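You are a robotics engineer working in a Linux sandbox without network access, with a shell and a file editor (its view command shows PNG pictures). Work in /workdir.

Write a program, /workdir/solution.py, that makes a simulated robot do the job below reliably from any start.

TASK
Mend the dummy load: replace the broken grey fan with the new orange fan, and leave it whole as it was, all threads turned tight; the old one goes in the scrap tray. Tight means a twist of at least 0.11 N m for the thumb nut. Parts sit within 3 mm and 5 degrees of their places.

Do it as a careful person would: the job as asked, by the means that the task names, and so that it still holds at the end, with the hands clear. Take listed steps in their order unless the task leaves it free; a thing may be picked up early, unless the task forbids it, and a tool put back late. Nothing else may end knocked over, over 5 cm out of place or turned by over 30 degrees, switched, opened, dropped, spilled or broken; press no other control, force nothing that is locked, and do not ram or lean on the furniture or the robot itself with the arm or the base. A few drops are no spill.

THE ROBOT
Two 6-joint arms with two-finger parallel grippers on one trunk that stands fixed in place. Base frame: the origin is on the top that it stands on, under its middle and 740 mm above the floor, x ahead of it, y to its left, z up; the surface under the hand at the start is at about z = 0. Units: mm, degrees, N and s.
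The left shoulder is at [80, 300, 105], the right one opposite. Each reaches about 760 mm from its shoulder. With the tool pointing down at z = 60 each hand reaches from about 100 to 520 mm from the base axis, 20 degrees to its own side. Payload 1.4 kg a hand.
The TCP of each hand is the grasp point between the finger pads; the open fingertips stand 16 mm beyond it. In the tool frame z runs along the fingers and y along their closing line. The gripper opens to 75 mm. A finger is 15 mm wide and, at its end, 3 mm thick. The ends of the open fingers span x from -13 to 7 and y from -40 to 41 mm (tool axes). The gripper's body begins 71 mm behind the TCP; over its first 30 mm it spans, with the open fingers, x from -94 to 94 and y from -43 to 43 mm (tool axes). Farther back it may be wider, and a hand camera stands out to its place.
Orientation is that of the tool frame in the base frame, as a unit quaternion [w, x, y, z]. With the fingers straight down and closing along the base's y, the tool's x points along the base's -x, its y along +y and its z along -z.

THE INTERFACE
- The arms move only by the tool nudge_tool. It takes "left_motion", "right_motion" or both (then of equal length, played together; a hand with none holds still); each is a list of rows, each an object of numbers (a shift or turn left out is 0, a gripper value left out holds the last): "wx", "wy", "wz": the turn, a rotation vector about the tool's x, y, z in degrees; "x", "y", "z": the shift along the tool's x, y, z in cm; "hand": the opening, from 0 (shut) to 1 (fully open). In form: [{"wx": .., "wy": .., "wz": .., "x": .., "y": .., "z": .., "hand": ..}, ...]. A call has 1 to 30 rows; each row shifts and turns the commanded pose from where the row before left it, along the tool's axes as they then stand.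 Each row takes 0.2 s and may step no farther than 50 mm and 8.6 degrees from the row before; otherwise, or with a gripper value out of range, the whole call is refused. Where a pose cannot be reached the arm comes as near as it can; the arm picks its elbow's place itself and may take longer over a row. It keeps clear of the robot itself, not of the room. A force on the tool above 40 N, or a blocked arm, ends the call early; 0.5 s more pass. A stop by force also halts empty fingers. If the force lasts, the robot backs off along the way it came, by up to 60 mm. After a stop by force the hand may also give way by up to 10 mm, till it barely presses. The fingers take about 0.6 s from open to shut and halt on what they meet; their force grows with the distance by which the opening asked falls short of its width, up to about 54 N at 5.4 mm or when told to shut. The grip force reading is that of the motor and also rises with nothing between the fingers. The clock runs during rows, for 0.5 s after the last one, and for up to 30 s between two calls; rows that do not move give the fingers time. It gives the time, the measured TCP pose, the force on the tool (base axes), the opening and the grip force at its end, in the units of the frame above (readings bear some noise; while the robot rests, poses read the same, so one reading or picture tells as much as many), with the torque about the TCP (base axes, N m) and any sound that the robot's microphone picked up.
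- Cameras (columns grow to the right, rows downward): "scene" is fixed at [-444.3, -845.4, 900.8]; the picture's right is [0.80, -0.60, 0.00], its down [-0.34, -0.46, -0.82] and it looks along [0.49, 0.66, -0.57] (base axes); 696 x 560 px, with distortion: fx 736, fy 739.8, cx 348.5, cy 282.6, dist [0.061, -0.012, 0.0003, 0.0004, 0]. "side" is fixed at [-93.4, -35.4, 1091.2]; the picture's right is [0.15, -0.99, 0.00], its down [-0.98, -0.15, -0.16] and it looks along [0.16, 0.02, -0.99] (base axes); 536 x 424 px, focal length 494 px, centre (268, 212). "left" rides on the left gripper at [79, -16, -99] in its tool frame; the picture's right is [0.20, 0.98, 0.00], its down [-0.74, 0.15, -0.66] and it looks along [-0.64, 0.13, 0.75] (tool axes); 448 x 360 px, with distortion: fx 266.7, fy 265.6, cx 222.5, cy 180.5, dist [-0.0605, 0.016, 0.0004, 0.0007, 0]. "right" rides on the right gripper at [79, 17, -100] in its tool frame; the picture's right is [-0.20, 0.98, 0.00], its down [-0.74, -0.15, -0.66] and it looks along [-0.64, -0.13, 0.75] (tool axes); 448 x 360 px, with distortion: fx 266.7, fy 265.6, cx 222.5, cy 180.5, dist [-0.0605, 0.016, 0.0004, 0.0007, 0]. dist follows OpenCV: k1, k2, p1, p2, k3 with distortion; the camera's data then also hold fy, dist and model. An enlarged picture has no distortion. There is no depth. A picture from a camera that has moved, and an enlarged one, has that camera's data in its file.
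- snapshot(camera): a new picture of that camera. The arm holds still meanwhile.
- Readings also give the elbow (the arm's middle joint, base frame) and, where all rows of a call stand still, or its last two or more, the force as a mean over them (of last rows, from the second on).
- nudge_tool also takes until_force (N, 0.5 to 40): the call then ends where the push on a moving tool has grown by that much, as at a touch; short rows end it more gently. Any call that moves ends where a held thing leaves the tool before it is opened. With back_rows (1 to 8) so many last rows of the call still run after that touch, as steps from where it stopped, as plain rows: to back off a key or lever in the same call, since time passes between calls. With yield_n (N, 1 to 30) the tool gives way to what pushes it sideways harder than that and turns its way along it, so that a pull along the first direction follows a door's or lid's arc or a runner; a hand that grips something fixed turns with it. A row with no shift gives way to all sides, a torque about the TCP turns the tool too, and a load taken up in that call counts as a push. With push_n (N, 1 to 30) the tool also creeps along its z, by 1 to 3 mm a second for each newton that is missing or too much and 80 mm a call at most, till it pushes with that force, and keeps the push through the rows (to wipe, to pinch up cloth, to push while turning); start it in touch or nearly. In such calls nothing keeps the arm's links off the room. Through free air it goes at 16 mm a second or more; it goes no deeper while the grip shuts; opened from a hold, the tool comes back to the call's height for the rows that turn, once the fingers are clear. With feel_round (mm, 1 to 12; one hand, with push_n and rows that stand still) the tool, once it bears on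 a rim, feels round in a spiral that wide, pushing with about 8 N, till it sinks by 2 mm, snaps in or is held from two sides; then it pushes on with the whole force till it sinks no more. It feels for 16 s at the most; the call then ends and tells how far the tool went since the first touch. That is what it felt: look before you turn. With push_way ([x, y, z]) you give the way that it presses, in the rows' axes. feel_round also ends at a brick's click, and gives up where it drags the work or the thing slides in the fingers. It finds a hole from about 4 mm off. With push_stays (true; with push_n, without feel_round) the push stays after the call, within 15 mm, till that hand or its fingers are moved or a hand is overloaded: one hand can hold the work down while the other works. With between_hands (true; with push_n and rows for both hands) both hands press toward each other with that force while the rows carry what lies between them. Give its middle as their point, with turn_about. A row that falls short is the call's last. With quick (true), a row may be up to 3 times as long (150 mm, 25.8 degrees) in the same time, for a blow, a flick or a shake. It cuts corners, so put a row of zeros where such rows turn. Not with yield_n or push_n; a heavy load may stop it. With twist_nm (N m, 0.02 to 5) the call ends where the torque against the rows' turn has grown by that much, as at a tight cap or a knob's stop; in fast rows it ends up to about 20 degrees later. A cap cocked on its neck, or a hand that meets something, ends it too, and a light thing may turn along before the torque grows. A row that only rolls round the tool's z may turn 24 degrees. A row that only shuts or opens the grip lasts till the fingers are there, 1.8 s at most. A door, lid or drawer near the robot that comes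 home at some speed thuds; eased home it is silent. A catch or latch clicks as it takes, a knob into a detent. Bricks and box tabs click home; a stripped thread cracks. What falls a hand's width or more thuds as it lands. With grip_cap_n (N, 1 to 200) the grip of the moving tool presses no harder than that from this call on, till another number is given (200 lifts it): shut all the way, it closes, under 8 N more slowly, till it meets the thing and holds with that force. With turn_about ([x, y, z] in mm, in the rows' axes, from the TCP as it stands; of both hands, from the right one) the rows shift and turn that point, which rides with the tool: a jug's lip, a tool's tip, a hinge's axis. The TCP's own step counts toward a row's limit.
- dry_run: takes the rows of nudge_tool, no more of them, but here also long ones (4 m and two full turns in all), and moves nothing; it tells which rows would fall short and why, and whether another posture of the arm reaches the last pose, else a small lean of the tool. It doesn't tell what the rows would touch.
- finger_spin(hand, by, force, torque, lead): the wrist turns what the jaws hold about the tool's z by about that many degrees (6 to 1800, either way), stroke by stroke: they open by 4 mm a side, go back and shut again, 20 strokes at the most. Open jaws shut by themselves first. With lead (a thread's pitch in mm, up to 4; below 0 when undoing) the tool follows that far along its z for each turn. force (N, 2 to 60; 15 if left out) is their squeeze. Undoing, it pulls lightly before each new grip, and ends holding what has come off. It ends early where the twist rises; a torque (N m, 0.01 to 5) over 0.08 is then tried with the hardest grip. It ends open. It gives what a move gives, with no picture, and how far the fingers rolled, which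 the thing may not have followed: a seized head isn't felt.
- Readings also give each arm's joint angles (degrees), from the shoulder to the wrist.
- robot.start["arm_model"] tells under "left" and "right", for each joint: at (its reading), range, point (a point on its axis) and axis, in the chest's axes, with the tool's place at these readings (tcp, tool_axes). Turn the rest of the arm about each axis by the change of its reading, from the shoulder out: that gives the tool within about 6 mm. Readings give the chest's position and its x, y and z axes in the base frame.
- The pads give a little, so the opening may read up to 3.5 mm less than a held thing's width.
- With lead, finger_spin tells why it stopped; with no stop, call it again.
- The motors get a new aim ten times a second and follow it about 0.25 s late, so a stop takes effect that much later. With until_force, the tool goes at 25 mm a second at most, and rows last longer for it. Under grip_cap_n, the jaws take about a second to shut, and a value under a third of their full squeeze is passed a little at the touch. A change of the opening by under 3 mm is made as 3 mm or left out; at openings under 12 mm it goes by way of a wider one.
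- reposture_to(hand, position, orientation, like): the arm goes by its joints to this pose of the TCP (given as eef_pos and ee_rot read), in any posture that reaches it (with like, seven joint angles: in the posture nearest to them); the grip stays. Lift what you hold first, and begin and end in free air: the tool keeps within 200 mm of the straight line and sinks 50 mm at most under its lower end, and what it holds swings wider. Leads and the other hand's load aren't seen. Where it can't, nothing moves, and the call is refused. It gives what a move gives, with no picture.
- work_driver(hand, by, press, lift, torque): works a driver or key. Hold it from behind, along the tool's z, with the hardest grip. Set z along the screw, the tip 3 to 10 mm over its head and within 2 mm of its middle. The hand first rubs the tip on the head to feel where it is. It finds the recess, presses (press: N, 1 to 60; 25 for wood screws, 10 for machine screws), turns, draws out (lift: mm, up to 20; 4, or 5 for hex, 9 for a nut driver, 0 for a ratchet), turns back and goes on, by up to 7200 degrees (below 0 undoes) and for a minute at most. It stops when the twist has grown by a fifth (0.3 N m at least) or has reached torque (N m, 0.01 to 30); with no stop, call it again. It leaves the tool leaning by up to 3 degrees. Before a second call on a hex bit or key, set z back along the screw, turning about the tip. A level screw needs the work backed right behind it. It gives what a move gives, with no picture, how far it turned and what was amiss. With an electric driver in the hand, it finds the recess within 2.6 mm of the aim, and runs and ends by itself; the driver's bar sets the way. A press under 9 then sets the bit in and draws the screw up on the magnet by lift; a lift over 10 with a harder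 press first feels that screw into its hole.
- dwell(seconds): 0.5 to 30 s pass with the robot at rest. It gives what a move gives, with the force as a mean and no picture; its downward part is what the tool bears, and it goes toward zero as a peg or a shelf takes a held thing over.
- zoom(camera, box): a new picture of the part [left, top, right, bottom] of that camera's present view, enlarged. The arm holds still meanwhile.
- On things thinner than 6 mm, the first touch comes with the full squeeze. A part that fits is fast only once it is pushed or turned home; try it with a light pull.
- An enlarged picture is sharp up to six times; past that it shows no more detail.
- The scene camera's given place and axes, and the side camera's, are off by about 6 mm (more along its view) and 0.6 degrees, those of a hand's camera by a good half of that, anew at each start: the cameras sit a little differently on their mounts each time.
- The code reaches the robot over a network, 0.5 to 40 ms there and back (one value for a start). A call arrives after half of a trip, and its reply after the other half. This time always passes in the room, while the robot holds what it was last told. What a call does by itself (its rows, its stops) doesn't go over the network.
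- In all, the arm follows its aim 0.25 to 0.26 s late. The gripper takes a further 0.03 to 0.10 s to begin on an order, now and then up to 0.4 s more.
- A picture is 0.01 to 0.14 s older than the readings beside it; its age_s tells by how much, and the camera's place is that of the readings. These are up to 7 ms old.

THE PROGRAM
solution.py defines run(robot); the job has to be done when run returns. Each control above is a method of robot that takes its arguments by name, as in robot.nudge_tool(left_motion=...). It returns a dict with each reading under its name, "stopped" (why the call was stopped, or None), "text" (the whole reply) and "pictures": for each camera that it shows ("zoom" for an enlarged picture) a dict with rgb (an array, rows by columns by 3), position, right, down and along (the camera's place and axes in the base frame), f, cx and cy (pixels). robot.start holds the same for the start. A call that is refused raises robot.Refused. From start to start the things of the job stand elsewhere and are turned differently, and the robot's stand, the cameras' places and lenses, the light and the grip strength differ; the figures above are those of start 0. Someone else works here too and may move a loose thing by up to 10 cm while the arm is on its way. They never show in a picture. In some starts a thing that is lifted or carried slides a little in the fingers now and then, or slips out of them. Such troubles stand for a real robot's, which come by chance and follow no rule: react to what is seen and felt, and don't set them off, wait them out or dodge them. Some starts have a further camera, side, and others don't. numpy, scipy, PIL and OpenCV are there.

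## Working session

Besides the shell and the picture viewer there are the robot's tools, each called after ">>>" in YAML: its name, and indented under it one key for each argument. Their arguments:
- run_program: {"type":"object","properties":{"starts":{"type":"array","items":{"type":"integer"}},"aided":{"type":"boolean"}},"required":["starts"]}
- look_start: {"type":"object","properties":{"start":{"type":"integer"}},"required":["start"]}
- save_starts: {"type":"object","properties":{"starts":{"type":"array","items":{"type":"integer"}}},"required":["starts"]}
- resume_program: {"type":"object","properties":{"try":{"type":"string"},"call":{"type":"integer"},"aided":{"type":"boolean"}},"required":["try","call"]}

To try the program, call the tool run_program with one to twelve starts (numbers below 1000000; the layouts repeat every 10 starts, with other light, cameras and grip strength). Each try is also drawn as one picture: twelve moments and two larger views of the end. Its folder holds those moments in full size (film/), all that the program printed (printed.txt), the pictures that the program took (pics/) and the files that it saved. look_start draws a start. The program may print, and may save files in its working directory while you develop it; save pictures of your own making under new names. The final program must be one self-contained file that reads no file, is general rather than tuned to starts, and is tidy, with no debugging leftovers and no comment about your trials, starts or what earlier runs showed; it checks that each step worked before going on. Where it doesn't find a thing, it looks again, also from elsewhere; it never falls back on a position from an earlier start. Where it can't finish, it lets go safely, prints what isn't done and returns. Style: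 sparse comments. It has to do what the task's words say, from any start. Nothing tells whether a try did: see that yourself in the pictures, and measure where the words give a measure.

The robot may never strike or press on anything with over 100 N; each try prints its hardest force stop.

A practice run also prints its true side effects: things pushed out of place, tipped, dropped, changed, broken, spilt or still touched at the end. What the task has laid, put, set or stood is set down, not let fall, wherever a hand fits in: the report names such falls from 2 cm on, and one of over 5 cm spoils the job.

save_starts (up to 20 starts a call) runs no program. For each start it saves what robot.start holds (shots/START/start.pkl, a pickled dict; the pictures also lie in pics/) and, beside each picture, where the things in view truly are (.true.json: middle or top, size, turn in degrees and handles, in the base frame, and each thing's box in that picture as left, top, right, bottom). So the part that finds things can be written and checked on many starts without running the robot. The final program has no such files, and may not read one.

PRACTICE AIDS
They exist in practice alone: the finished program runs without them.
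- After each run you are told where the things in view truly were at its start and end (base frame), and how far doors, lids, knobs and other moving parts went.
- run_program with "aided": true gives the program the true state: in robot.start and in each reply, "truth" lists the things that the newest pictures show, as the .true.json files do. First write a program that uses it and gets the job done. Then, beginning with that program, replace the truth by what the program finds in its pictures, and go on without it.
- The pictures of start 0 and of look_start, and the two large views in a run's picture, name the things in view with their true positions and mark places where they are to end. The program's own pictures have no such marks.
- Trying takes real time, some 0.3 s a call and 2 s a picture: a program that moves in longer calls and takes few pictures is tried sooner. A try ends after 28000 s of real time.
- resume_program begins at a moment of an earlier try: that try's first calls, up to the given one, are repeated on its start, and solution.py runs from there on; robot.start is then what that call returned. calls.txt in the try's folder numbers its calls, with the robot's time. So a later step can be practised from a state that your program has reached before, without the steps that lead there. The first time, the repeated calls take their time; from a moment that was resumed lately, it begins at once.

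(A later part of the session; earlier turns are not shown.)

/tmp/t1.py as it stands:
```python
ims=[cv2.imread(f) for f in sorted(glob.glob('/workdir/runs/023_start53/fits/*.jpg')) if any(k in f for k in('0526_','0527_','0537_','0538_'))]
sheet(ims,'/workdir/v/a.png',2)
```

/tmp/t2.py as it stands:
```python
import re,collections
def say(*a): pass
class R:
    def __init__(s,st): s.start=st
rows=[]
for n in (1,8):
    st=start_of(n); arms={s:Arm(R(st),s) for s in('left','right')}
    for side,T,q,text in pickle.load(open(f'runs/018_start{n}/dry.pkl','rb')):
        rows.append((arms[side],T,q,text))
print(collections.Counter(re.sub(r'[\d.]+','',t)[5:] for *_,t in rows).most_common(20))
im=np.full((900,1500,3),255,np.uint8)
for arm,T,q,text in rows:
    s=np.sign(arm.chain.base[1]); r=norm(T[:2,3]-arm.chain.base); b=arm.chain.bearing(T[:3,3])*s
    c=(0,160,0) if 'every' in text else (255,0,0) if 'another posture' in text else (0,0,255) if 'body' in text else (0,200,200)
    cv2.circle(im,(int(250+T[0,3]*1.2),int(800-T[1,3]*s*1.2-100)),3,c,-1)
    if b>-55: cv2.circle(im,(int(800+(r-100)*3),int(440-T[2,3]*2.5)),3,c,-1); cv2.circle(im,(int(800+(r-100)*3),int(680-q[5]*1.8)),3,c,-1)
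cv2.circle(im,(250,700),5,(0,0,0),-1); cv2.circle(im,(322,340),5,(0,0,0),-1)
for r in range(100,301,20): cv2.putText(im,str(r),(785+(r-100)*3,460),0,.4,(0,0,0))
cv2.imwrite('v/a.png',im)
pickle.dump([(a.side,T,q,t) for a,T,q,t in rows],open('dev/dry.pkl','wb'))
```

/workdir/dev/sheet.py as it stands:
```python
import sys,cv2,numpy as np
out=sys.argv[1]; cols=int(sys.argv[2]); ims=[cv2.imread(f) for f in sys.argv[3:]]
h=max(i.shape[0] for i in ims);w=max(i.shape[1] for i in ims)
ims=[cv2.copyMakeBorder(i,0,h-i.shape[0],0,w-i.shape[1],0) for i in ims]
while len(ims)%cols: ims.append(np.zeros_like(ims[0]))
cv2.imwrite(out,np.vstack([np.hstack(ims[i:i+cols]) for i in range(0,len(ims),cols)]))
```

View /workdir/v/a.png

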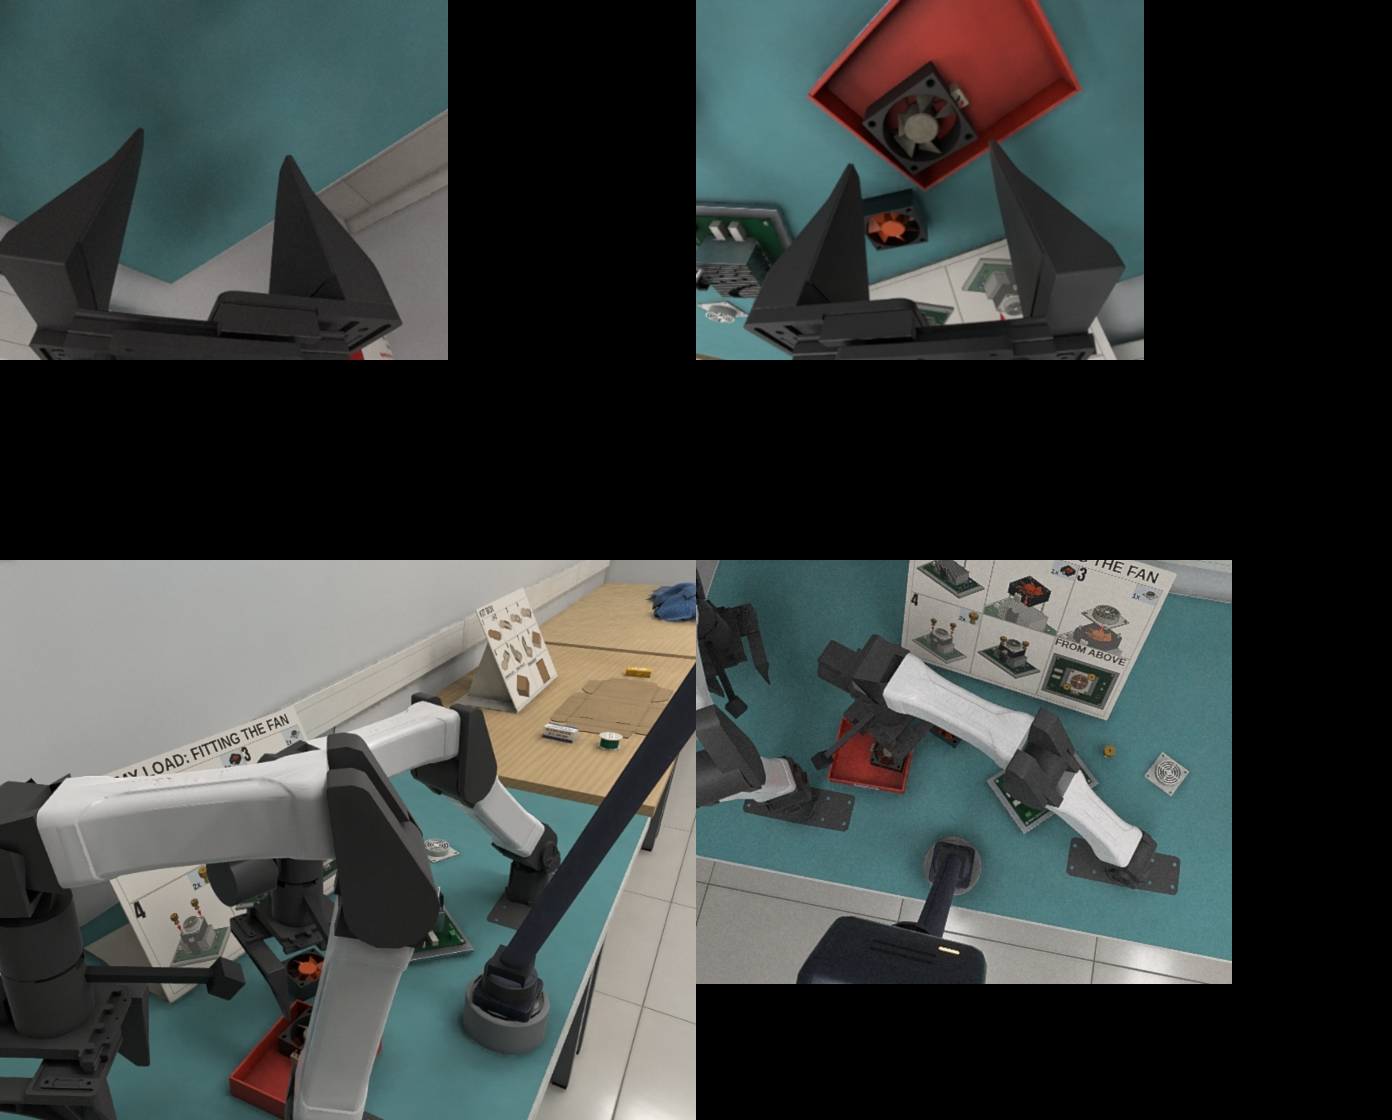

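```bash
cd /workdir; cat > /tmp/first.py <<'EOF'
import sys,re,glob,os
# pictures that belong to snapshot calls after call n
run,n=sys.argv[1],int(sys.argv[2])
import json
calls=[l.split() for l in open(f'/workdir/runs/{run}/calls.txt') if l[0].isdigit() or l.strip()[0].isdigit()]
t=float([c for c in calls if int(c[0])==n][0][1])
for f in sorted(glob.glob(f'/workdir/runs/{run}/pics/*.json'))[:3]: print(f,open(f).read()[:400])
EOF
python3 /tmp/first.py 026_start6 229 | head -5; for r in 1 6 10 3; do ls runs/026_start$r/pics | grep -E "(scene).png" | tr '\n' ' '; echo; done
```

```text
/workdir/runs/026_start6/pics/000_left.json {"position": [318.9, 278.8, 218.1], "right": [-0.2093, 0.9778, -0.0107], "down": [0.7401, 0.1655, 0.6517], "along": [0.6391, 0.1284, -0.7583], "f": 266.7, "cx": 222.5, "cy": 180.5, "fy": 265.6, "dist": [-0.0605, 0.016, 0.0004, 0.0007, 0], "model": "radial", "age_s": 0.032}
/workdir/runs/026_start6/pics/000_right.json {"position": [227.9, -280.3, 227.5], "right": [0.2049, 0.9787, 0.0117], "down": [0.7413, -0.1629, 0.6512], "along": [0.6392, -0.1247, -0.7589], "f": 266.7, "cx": 222.5, "cy": 180.5, "fy": 265.6, "dist": [-0.0605, 0.016, 0.0004, 0.0007, 0], "model": "radial", "age_s": 0.043}
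/workdir/runs/026_start6/pics/000_scene.json {"position": [-524.1, -799.7, 795.9], "right": [0.737, -0.6759, 0.0], "down": [-0.3526, -0.3845, -0.8531], "along": [0.5766, 0.6288, -0.5217], "f": 736.0, "cx": 348.5, "cy": 282.6, "fy": 739.8, "dist": [0.061, -0.012, 0.0003, 0.0004, 0], "model": "radial", "age_s": 0.046}
000_scene.png 205_scene.png 224_scene.png 234_scene.png 254_scene.png 264_scene.png 290_scene.png 317_scene.png 341_scene.png 349_scene.png 367_scene.png 384_scene.png 401_scene.png 408_scene.png 426_scene.png 444_scene.png 461_scene.png 469_scene.png 487_scene.png 505_scene.png 522_scene.png 531_scene.png 550_scene.png 570_scene.png 587_scene.png 595_scene.png 613_scene.png 630_scene.png 
000_scene.png 208_scene.png 228_scene.png 275_scene.png 286_scene.png 312_scene.png 335_scene.png 367_scene.png 374_scene.png 394_scene.png 416_scene.png 435_scene.png 442_scene.png 469_scene.png 489_scene.png 507_scene.png 514_scene.png 532_scene.png 550_scene.png 577_scene.png 584_scene.png 606_scene.png 624_scene.png 644_scene.png 651_scene.png 669_scene.png 687_scene.png 
000_scene.png 189_scene.png 215_scene.png 264_scene.png 
000_scene.png 203_scene.png 223_scene.png 254_scene.png 314_scene.png 337_scene.png 349_scene.png 
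```

```bash
cd /workdir; for a in "1 275" "6 254" "10 264" "3 337"; do set -- $a; ls runs/026_start$1/pics | awk -F_ -v n=$2 '$1+0>=n-3 && $1+0<=n+2' | grep png | tr '\n' ' '; echo; done; python3 dev/sheet.py v/a.png 3 runs/026_start1/pics/274_left.png runs/026_start6/pics/253_*.png runs/026_start10/pics/263_*.png runs/026_start3/pics/336_*.png runs/026_start1/pics/276_side.png runs/026_start10/pics/265_side.png
```

```text
274_right.png 275_zoom.png 
254_left.png 255_zoom.png 
263_left.png 264_scene.png 265_side.png 266_zoom.png 
336_left.png 337_scene.png 338_side.png 339_zoom.png [ WARN:0@0.008] global loadsave.cpp:275 findDecoder imread_('runs/026_start1/pics/274_left.png'): can't open/read file: check file path/integrity
[ WARN:0@0.008] global loadsave.cpp:275 findDecoder imread_('runs/026_start6/pics/253_*.png'): can't open/read file: check file path/integrity
[ WARN:0@0.018] global loadsave.cpp:275 findDecoder imread_('runs/026_start1/pics/276_side.png'): can't open/read file: check file path/integrity
Traceback (most recent call last):
  File "/workdir/dev/sheet.py", line 3, in <module>
    h=max(i.shape[0] for i in ims);w=max(i.shape[1] for i in ims)
  File "/workdir/dev/sheet.py", line 3, in <genexpr>
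    h=max(i.shape[0] for i in ims);w=max(i.shape[1] for i in ims)
          ^^^^^^^
AttributeError: 'NoneType' object has no attribute 'shape'
```

View /workdir/v/a.png

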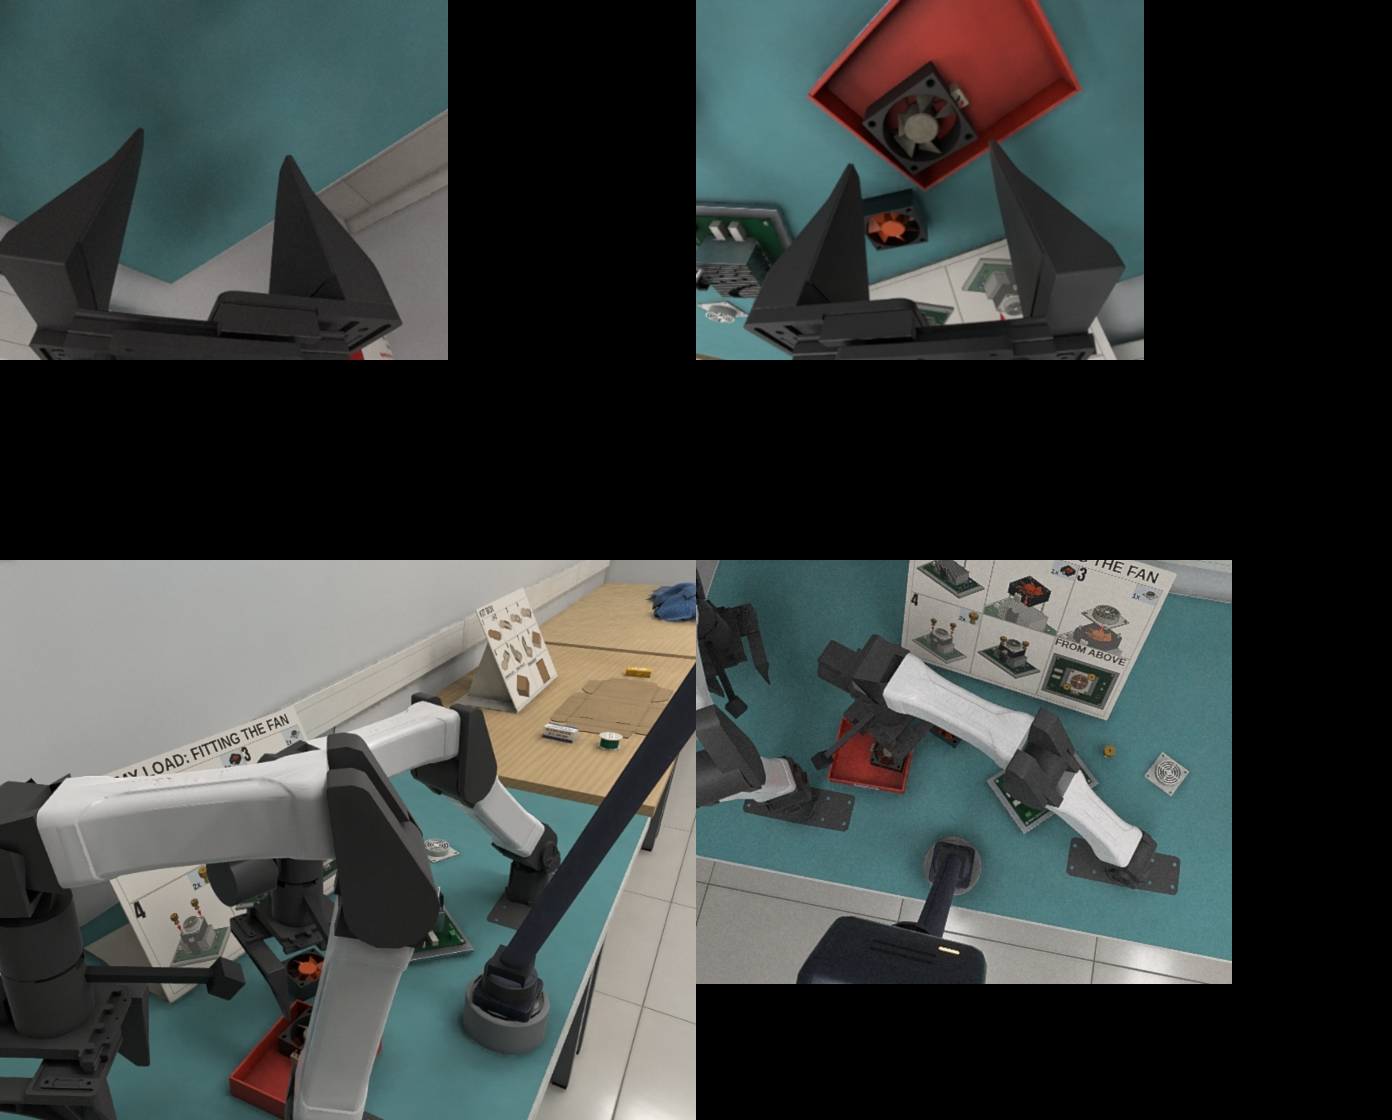

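```bash
cd /workdir; for r in 1 6 10 3; do echo "start $r: $(ls runs/026_start$r/pics | grep png | grep -v zoom | awk -F_ '$1+0>=200 && $1+0<=360' | tr '\n' ' ' | sed 's/.png//g')"; done
```

```text
start 1: 204_left 205_scene 206_side 223_left 224_scene 225_side 233_left 234_scene 235_side 253_left 254_scene 255_side 263_left 264_scene 265_side 274_right 278_right 284_left 289_right 290_scene 291_side 302_left 309_left 316_left 317_scene 318_side 327_left 336_left 341_scene 342_side 348_left 349_scene 350_side 355_left 360_left 
start 6: 207_right 208_scene 209_side 227_right 228_scene 229_side 243_right 254_left 274_left 275_scene 276_side 285_right 286_scene 287_side 297_right 303_right 311_right 312_scene 313_side 320_right 328_right 334_right 335_scene 336_side 347_right 352_right 354_right 356_right 358_right 
start 10: 214_left 215_scene 216_side 236_left 263_left 264_scene 265_side 
start 3: 202_left 203_scene 204_side 222_left 223_scene 224_side 253_left 254_scene 255_side 313_left 314_scene 315_side 336_left 337_scene 338_side 348_left 349_scene 350_side 
```

```bash
cd /workdir; python3 dev/sheet.py v/a.png 3 runs/026_start1/pics/253_left.png runs/026_start6/pics/274_left.png runs/026_start6/pics/285_right.png runs/026_start10/pics/263_left.png runs/026_start3/pics/336_left.png runs/026_start3/pics/348_left.png runs/026_start1/pics/255_side.png runs/026_start6/pics/276_side.png runs/026_start10/pics/265_side.png
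```

```text
(no output)
```

View /workdir/v/a.png

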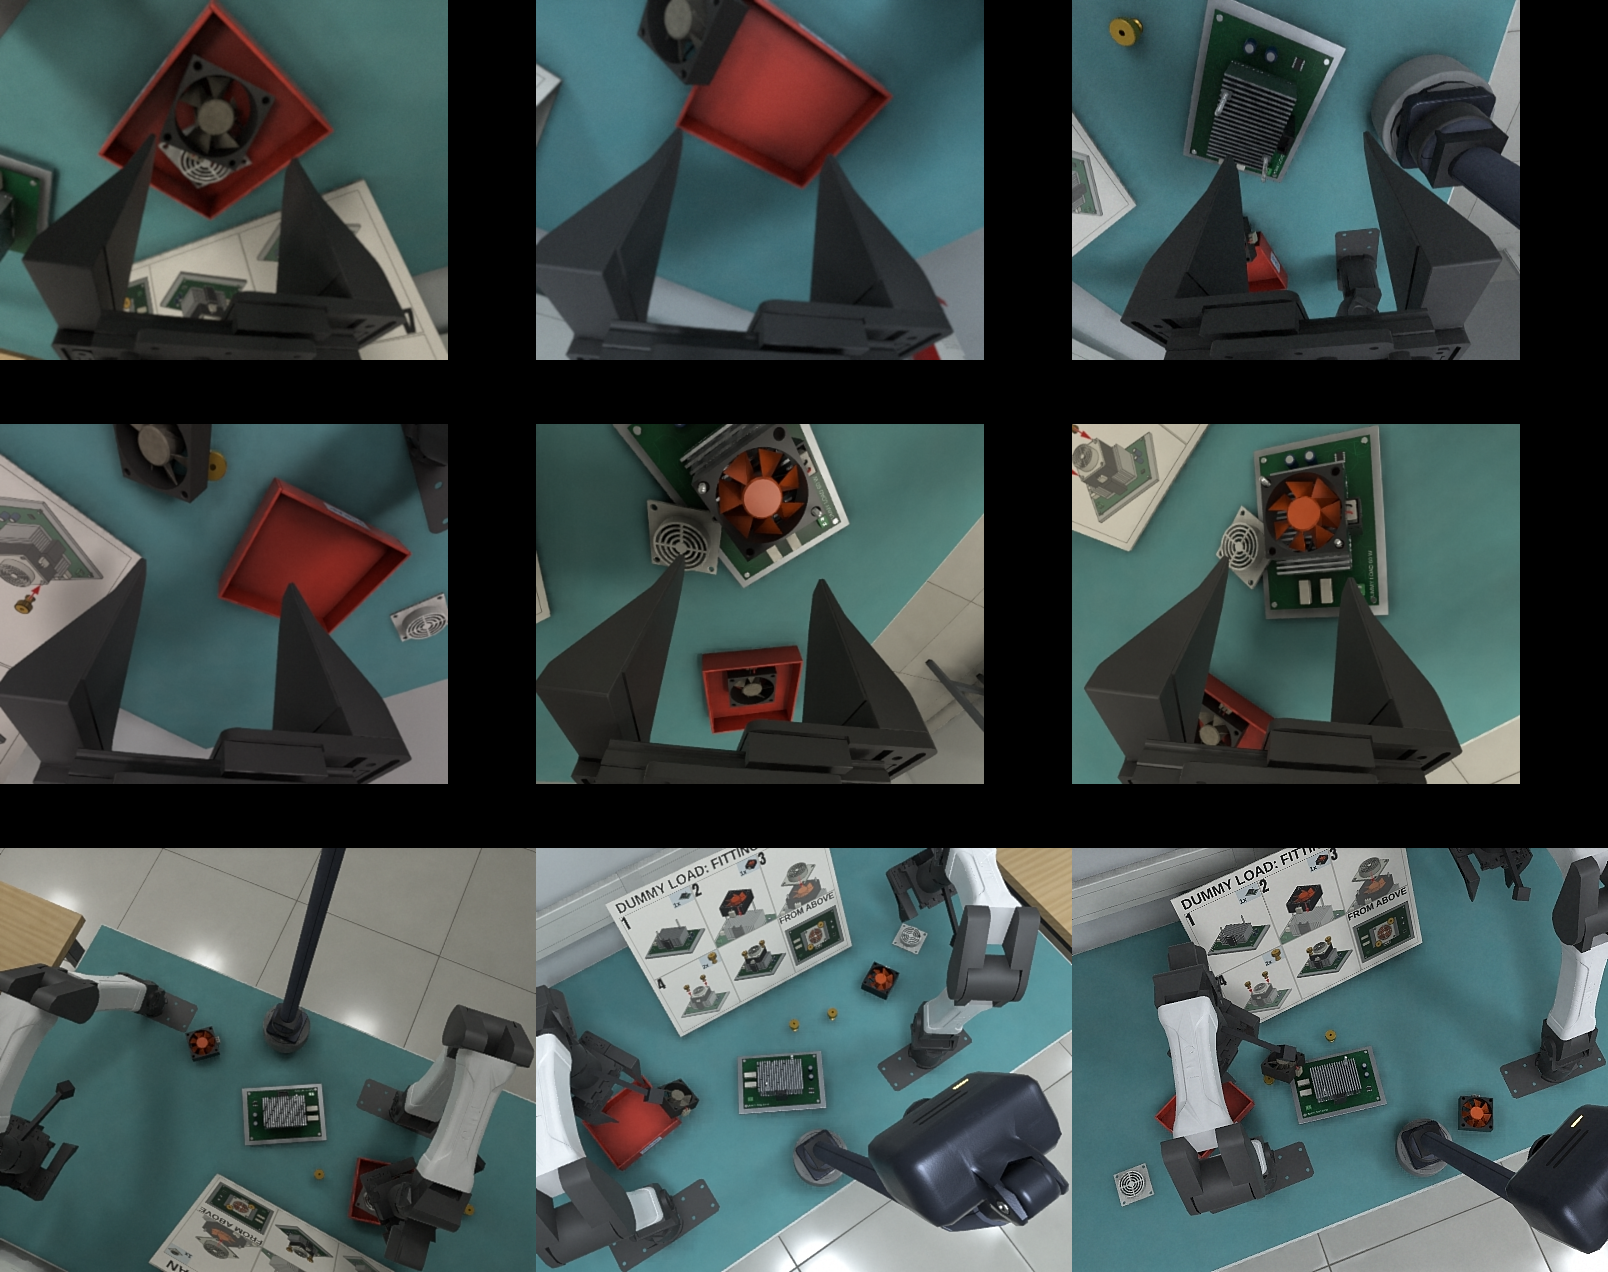

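```bash
cd /workdir; for r in 1 3 6 10 14 18; do echo "== $r"; awk '/^#[0-9]/{n=substr($1,2)+0} n>20 && /identify/ {print n, $0}' runs/026_start$r/moves.txt | python3 -c "
import sys,re
for l in sys.stdin:
    v=[float(x) for x in re.findall(r'-?\d+\.?\d*(?:e-?\d+)?',l)]
    name=' '.join(l.split()[2:5])
    if v[4]>0.45 and v[5]>60 and v[0]<330: print(int(v[0]),name[:22],[round(x) for x in v[1:4]],round(v[4],2),int(v[5]),[round(x) for x in v[6:11]])
" | head -24; done
```

```text
== 1
169 guard left [240. [240, 225, 0] 0.86 159 [235, 230, 14, 31, 13]
187 guard left [280. [280, 315, 0] 0.88 79 [256, 312, 3, 1, -5]
196 guard left [265. [265, 305, 0] 0.84 209 [256, 309, 0, 0, 85]
272 grey fan left [495, 580, 0] 0.45 169 [454, 551, 22, 24, 160]
== 3
168 guard left [440. [440, 350, 0] 0.94 210 [445, 344, 0, 0, 77]
187 grey fan left [380, 640, 0] 0.52 116 [405, 601, 27, 43, 101]
187 grey fan left [395, 545, 0] 0.82 213 [411, 534, 0, 0, 159]
216 orange fan left [135, 10, 0] 0.88 296 [138, 23, 0, 0, 37]
274 guard left [495. [495, 215, 0] 0.55 71 [473, 223, 47, 71, 56]
274 guard left [400. [400, 335, 0] 0.78 202 [403, 328, 5, 11, 59]
296 guard left [280. [280, 360, 0] 0.59 82 [303, 363, 36, 61, 26]
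296 guard left [283.56 [284, 354, 14] 0.63 87 [300, 352, 54, 61, 23]
296 guard left [292.67 [293, 338, 48] 0.73 117 [315, 337, 84, 59, 15]
306 guard left [560. [560, 320, 0] 0.54 162 [512, 306, 30, 53, 52]
== 6
171 guard right [ [215, -175, 0] 0.87 186 [219, -174, 14, 34, 38]
189 guard right [ [255, -355, 0] 0.84 207 [251, -354, 14, 29, 66]
243 grey fan right [65, 350, 0] 0.46 100 [46, 429, 31, 59, -167]
249 grey fan scene [180, -5, 0] 0.47 217 [177, -4, 0, 0, 151]
254 grey fan right [65, 345, 0] 0.49 91 [43, 433, 31, 59, 14]
259 grey fan right [65, 350, 0] 0.48 91 [47, 435, 31, 59, 14]
282 grey fan right [65, 345, 0] 0.47 75 [47, 428, 31, 59, 14]
== 10
154 guard left [265. [265, 345, 0] 0.9 211 [247, 345, 15, 16, 82]
178 guard left [260. [260, 370, 0] 0.9 113 [253, 348, 15, 17, 82]
224 grey fan left [500, 625, 0] 0.63 209 [482, 640, 7, 22, 129]
== 14
166 guard left [250. [250, 295, 0] 0.77 186 [251, 298, 15, 29, 16]
185 guard left [250. [250, 285, 0] 0.85 183 [251, 288, 14, 29, 6]
223 grey fan left [410, 520, 0] 0.74 215 [428, 512, 0, 0, -163]
243 orange fan left [130, 35, 0] 0.9 304 [142, 42, 0, 0, 89]
261 orange fan left [120, 80, 0] 0.91 310 [129, 87, 0, 0, 90]
320 guard left [250. [250, 285, 0] 0.88 220 [238, 277, 7, 11, 37]
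== 18
149 guard right [ [235, -360, 0] 0.94 209 [235, -355, 0, 0, 62]
187 grey fan right [25, 360, 0] 0.5 97 [30, 354, 0, 0, 25]
200 grey fan right [30, 360, 0] 0.48 100 [35, 347, 0, 0, -155]
203 grey fan right [-5, 5, 0] 0.51 92 [13, -12, 39, 53, -141]
```

```bash
cd /workdir; cat dev/t.py | head -40; echo ------; cat dev/t1.py | head -30; echo ------; cat dev/t2.py | head -30; echo -----; cat dev/plan.py
```

```text
exec(open('/workdir/dev/plan.py').read().split("if __name__")[0])
for n,xy in((1,(306,116)),(8,(328,-265))):
  j=setup(n); r=j.room; j.choose_main(); r.load.doubt=KNOWN
  t=r.nuts[0]; t.seat=None; t.X=flat(*xy,0,0)@t.rests[2]
  for arm in j.arms:
    for yaw in range(0,360,30):
      q=arm.chain.solve(down(*xy,21,yaw))
      if arm.slack(q)>3:
        P,rad=arm.balls(q[None],35)
        d={u.name:(r.distance(P,[v for v in r.things if v is not u])-rad)[0] for u in r.standing([t])}
        m=min(d,key=lambda k:d[k].min()); print(n,arm.side,yaw,m,d[m].min().round(1),rad[d[m].argmin()],P[0,d[m].argmin()],r.merit(arm,down(*xy,21,yaw)[None],t,40))
------
import re
def say(*a): pass
class R:
    def __init__(s,st): s.start=st
st=start_of(1)
arms=[Arm(R(st),s) for s in('left','right')]; arm=arms[1]; room=Room(arms)
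for q in [(86,-19.6,131.8,68.5,90,-43.8),(63.7,-36,141,66,68,-63.6),(58.7,-29.4,141.3,68,90,105),(29,-28,140.5,74,66,76)]:
    Q=np.array([q]);P,r=arm.balls(Q,75); J=arm.chain.links(Q)[2][0]; s=norm(P[0,:-12]-J[1],axis=1)-r[:-12]; b=room.distance(P)[0]-r
    print(arm.chain.forward(Q)[0,:3,3],arm.folded(Q),'shoulder',s.min(),s.argmin(),P[0,s.argmin()],'stand',b.min(),b.argmin())
------
def assembled():
    m=load_model().plus(guard_model(),flat(0,0,73))
    m.body(box((-30,30),(-30,30),(48,73)))
    for s in STUDS: m=m.plus(nut_model(),flat(*s,76))
    return m
from scipy.spatial import cKDTree
def ba(build,views,names,iters=4,reach=1.0,others=lambda v:()):
    """views: list of [pics, X]; refines D[names] and the poses."""
    for it in range(iters):
        M=build(); Ms=[]
        for k in names:
            D[k]+=0.04; Ms.append(build()); D[k]-=0.04
        n=len(names)+2; H=np.eye(n)*0.5; g=np.zeros(n); shares=[]
        for v in views:
            pics=v[0]; f=fit(pics,M,v[1],[20]*3+[6]*3,(reach,0.7),others(v)); X=v[1]=f.X; shares.append(f.share)
            A=[];R=[];W=[]
            E0=M.edges(X,pics[0].eye,others(v)); Es=[m.edges(X,pics[0].eye,others(v)) for m in Ms]; trees=[cKDTree(e[:,:3]) for e in Es]
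            for pic in pics:
                E,uv,nn=in_picture(pic,E0,X); sc=pic.f[0]/pic.depth(apply(X,M.centre))
                if not len(E): continue
                off,clear=find_edges(pic,E,uv,nn,max(1.5,reach*sc))
                P=apply(X,E[:,:3]); G=np.stack([np.sum((pic.project(P+0.1*d)-uv)*nn,1)*10 for d in np.eye(3)],1)
                J=[G,np.radians(np.cross(P-apply(X,M.centre),G))]
                for e,t in zip(Es,trees):
                    dist,i=t.query(E[:,:3]); dd=np.sum((pic.project(apply(X,e[i,:3]))-uv)*nn,1)/0.04
                    J.append(np.where(dist<0.4,np.clip(dd,-1.5*sc,1.5*sc),0)[:,None])
                J.append(nn*bool(np.any(pic.dist)))
                sg=np.hypot(.5,.15*sc*(2 if it<iters//2 else 1))
                A.append(np.hstack(J));R.append(off);W.append(clear/(1+(off/sg)**2)**2/sg**2)
            A=np.vstack(A);R=np.concatenate(R);W=np.concatenate(W)
-----
VERB='-v' in sys.argv
def say(*a): pass
def brief(): pass
class R:
    def __init__(s,st): s.start=st
    Refused=KeyError
LOG=[]
def tele(self,path,still=1,width=None,**o):
    self.q=np.array(path[-1])-self.offset; self.aim=self.q
    if self.slack(np.array(path)).min()<1: LOG.append('SLACK %.0f'%self.slack(np.array(path)).min())
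    if width is not None: self.width=width
    return 'x' if o.get('twist_nm',1)<.2 else None
Arm.follow=tele; Arm.resync=lambda s:None; Arm.nudge=lambda s,*a,**k:None
def _set(s,T,*a,**k): s.go(T); return True
class _Z(dict):
    def __missing__(s,k): return [0,0,0]
Arm.reply=property(lambda s:_Z(),lambda s,v:None)
Arm.settle=_set
def _cal(s): s.calibrated=True; return 1
Arm.calibrate=_cal
Eyes.measure=lambda s,arm,model,guess,*a,**k:guess
Eyes.in_hand=lambda s,*a,**k:True
class PJ(Job):
    def take(s,arm,thing,grasp):
        def g(w,f=None): arm.width=w or thing.width
        arm.grip=g; LOG.append(f'{arm.side[0]}:{thing.name[:5]}'+('/' if grasp[2,2]>-.99 else '')+('^' if grasp[2,3]>30 else '')+'f%d'%arm.folded(arm.chain.solve(s.room.where(thing)@grasp)[None])[0]); Job.take(s,arm,thing,grasp)
    def bear_down(s,arm,T): s.slide(arm,T); LOG.append('@%d,%d'%(T[0,3],T[1,3]))
    def unscrew(s,nut):
        arm=s.main
        def g(w,f=None): arm.width=w or 20
        arm.grip=g; Job.unscrew(s,nut)
    def rest(s,arm,q):
        Job.rest(s,arm,q); LOG.append('rest:%s%d,%d'%(arm.side[0],*arm.tool[:2,3]))
    def start_thread(s,arm,place):
        a=heading(arm.tool); g=arm.grip; arm.grip=lambda *a:0; Job.start_thread(s,arm,place); arm.grip=g; LOG.append('s%d'%((a-heading(arm.tool))%360)); return True
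    def screw(s,nut):
        arm=s.main
        def g(w,f=None): arm.width=w or 20
        arm.grip=g; Job.screw(s,nut)
    def tighten(s,*a): return True
    def look_on_load(s,arm,thing): return gap(thing.home,thing.seat)*(thing not in s.room.nuts)
    def twist(s,arm): return 1
    def bare(s,*a): return True
    def travel(s,arm,T,width=None):
        Job.travel(s,arm,T,width)
_route=Room.route
def route(s,arm,T,width):
    try: p=_route(s,arm,T,width)
    except Trouble:
        def who(q):
            P,rad=arm.balls(q[None],max(width,arm.width),arm.held)
            d={t.name:(s.distance(P,[u for u in s.things if u is not t])-rad)[0] for t in s.standing()}
            k=min(d,key=lambda k:d[k].min()); return f'{k} {d[k].min():.0f} ball {d[k].argmin()} all {s.clearance(arm,q[None],width,arm.held,wary=True)[0]:.0f} q {q.round()}'
        LOG.append(f'\n   from {arm.tool[:3,3].round()} [{who(arm.joints)}]\n   to {T[:3,3].round()} [{who(arm.chain.solve(T))}]\n'); raise
    c=s.clearance(arm,p,max(width,arm.width),arm.held,wary=True)
    o=s.overhang(arm,p).max()
    if o>15: LOG.append(f'(o{o:.0f})')
    if c.min()<8: LOG.append(f'(c{c.min():.0f})')
    return p
Room.route=route
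def setup(n,rng=None):
    st=start_of(n); j=PJ(R(st)); r=j.room
    for a in j.arms:
        def g(w,f=None,a=a): a.width=w or 20
        a.grip=g
    for t,name in((r.load,'dummy load'),(r.new,'new orange fan'),(r.tray,'scrap tray'),(r.leaflet,'fan leaflet')):
        t.X=true_pose(st,name) if any(x['name']==name for x in st['truth']) else flat(-180,20,0,90)
    r.table=table_outline([Picture(st['pictures'][k]) for k in('scene','side')],np.array([70.,110,110]))
    if rng is not None:
        for t in (r.load,r.new,r.tray):
            X0=t.X
            for _ in range(200):
                t.X=flat(*(X0[:2,3]+rng.uniform(-70,70,2)),0,rng.uniform(0,360)); P=apply(t.X,t.lattice)
                if r.distance(P,[t]).min()>10 and (P[:,:2]@r.table[:,:2].T+r.table[:,2]).max()<0 and min(norm(P[:,:2]-a.chain.base,axis=1).min() for a in j.arms)>100: break
            else: t.X=X0
    j.eyes.move_anchor(r.load.X,VAGUE); return j
if __name__=='__main__':
  import traceback
  seeds=[int(a) for a in sys.argv[1:] if a.isdigit()] or [0]
  for seed in seeds:
   for n in range(10):
    j=setup(n,np.random.default_rng(seed*100+n) if seed else None); LOG.clear(); t=time.time()
    try:
        j.choose_main(); LOG.append(f'main={j.main.side[0]} {[int(np.ptp(j.roll_range(j.main,u))) for u in j.room.nuts]}')
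        for name,f,thing in j.steps()[1:]: f(thing)
    except Trouble as e:
        LOG.append(f'FAIL {f.__name__} {e} load {j.room.load.X[:2,3]} new {j.room.new.X[:2,3]} tray {j.room.tray.X[:2,3]}')
        if VERB: traceback.print_exc()
    print(seed,n,f'{time.time()-t:.0f}s',' '.join(LOG))
```

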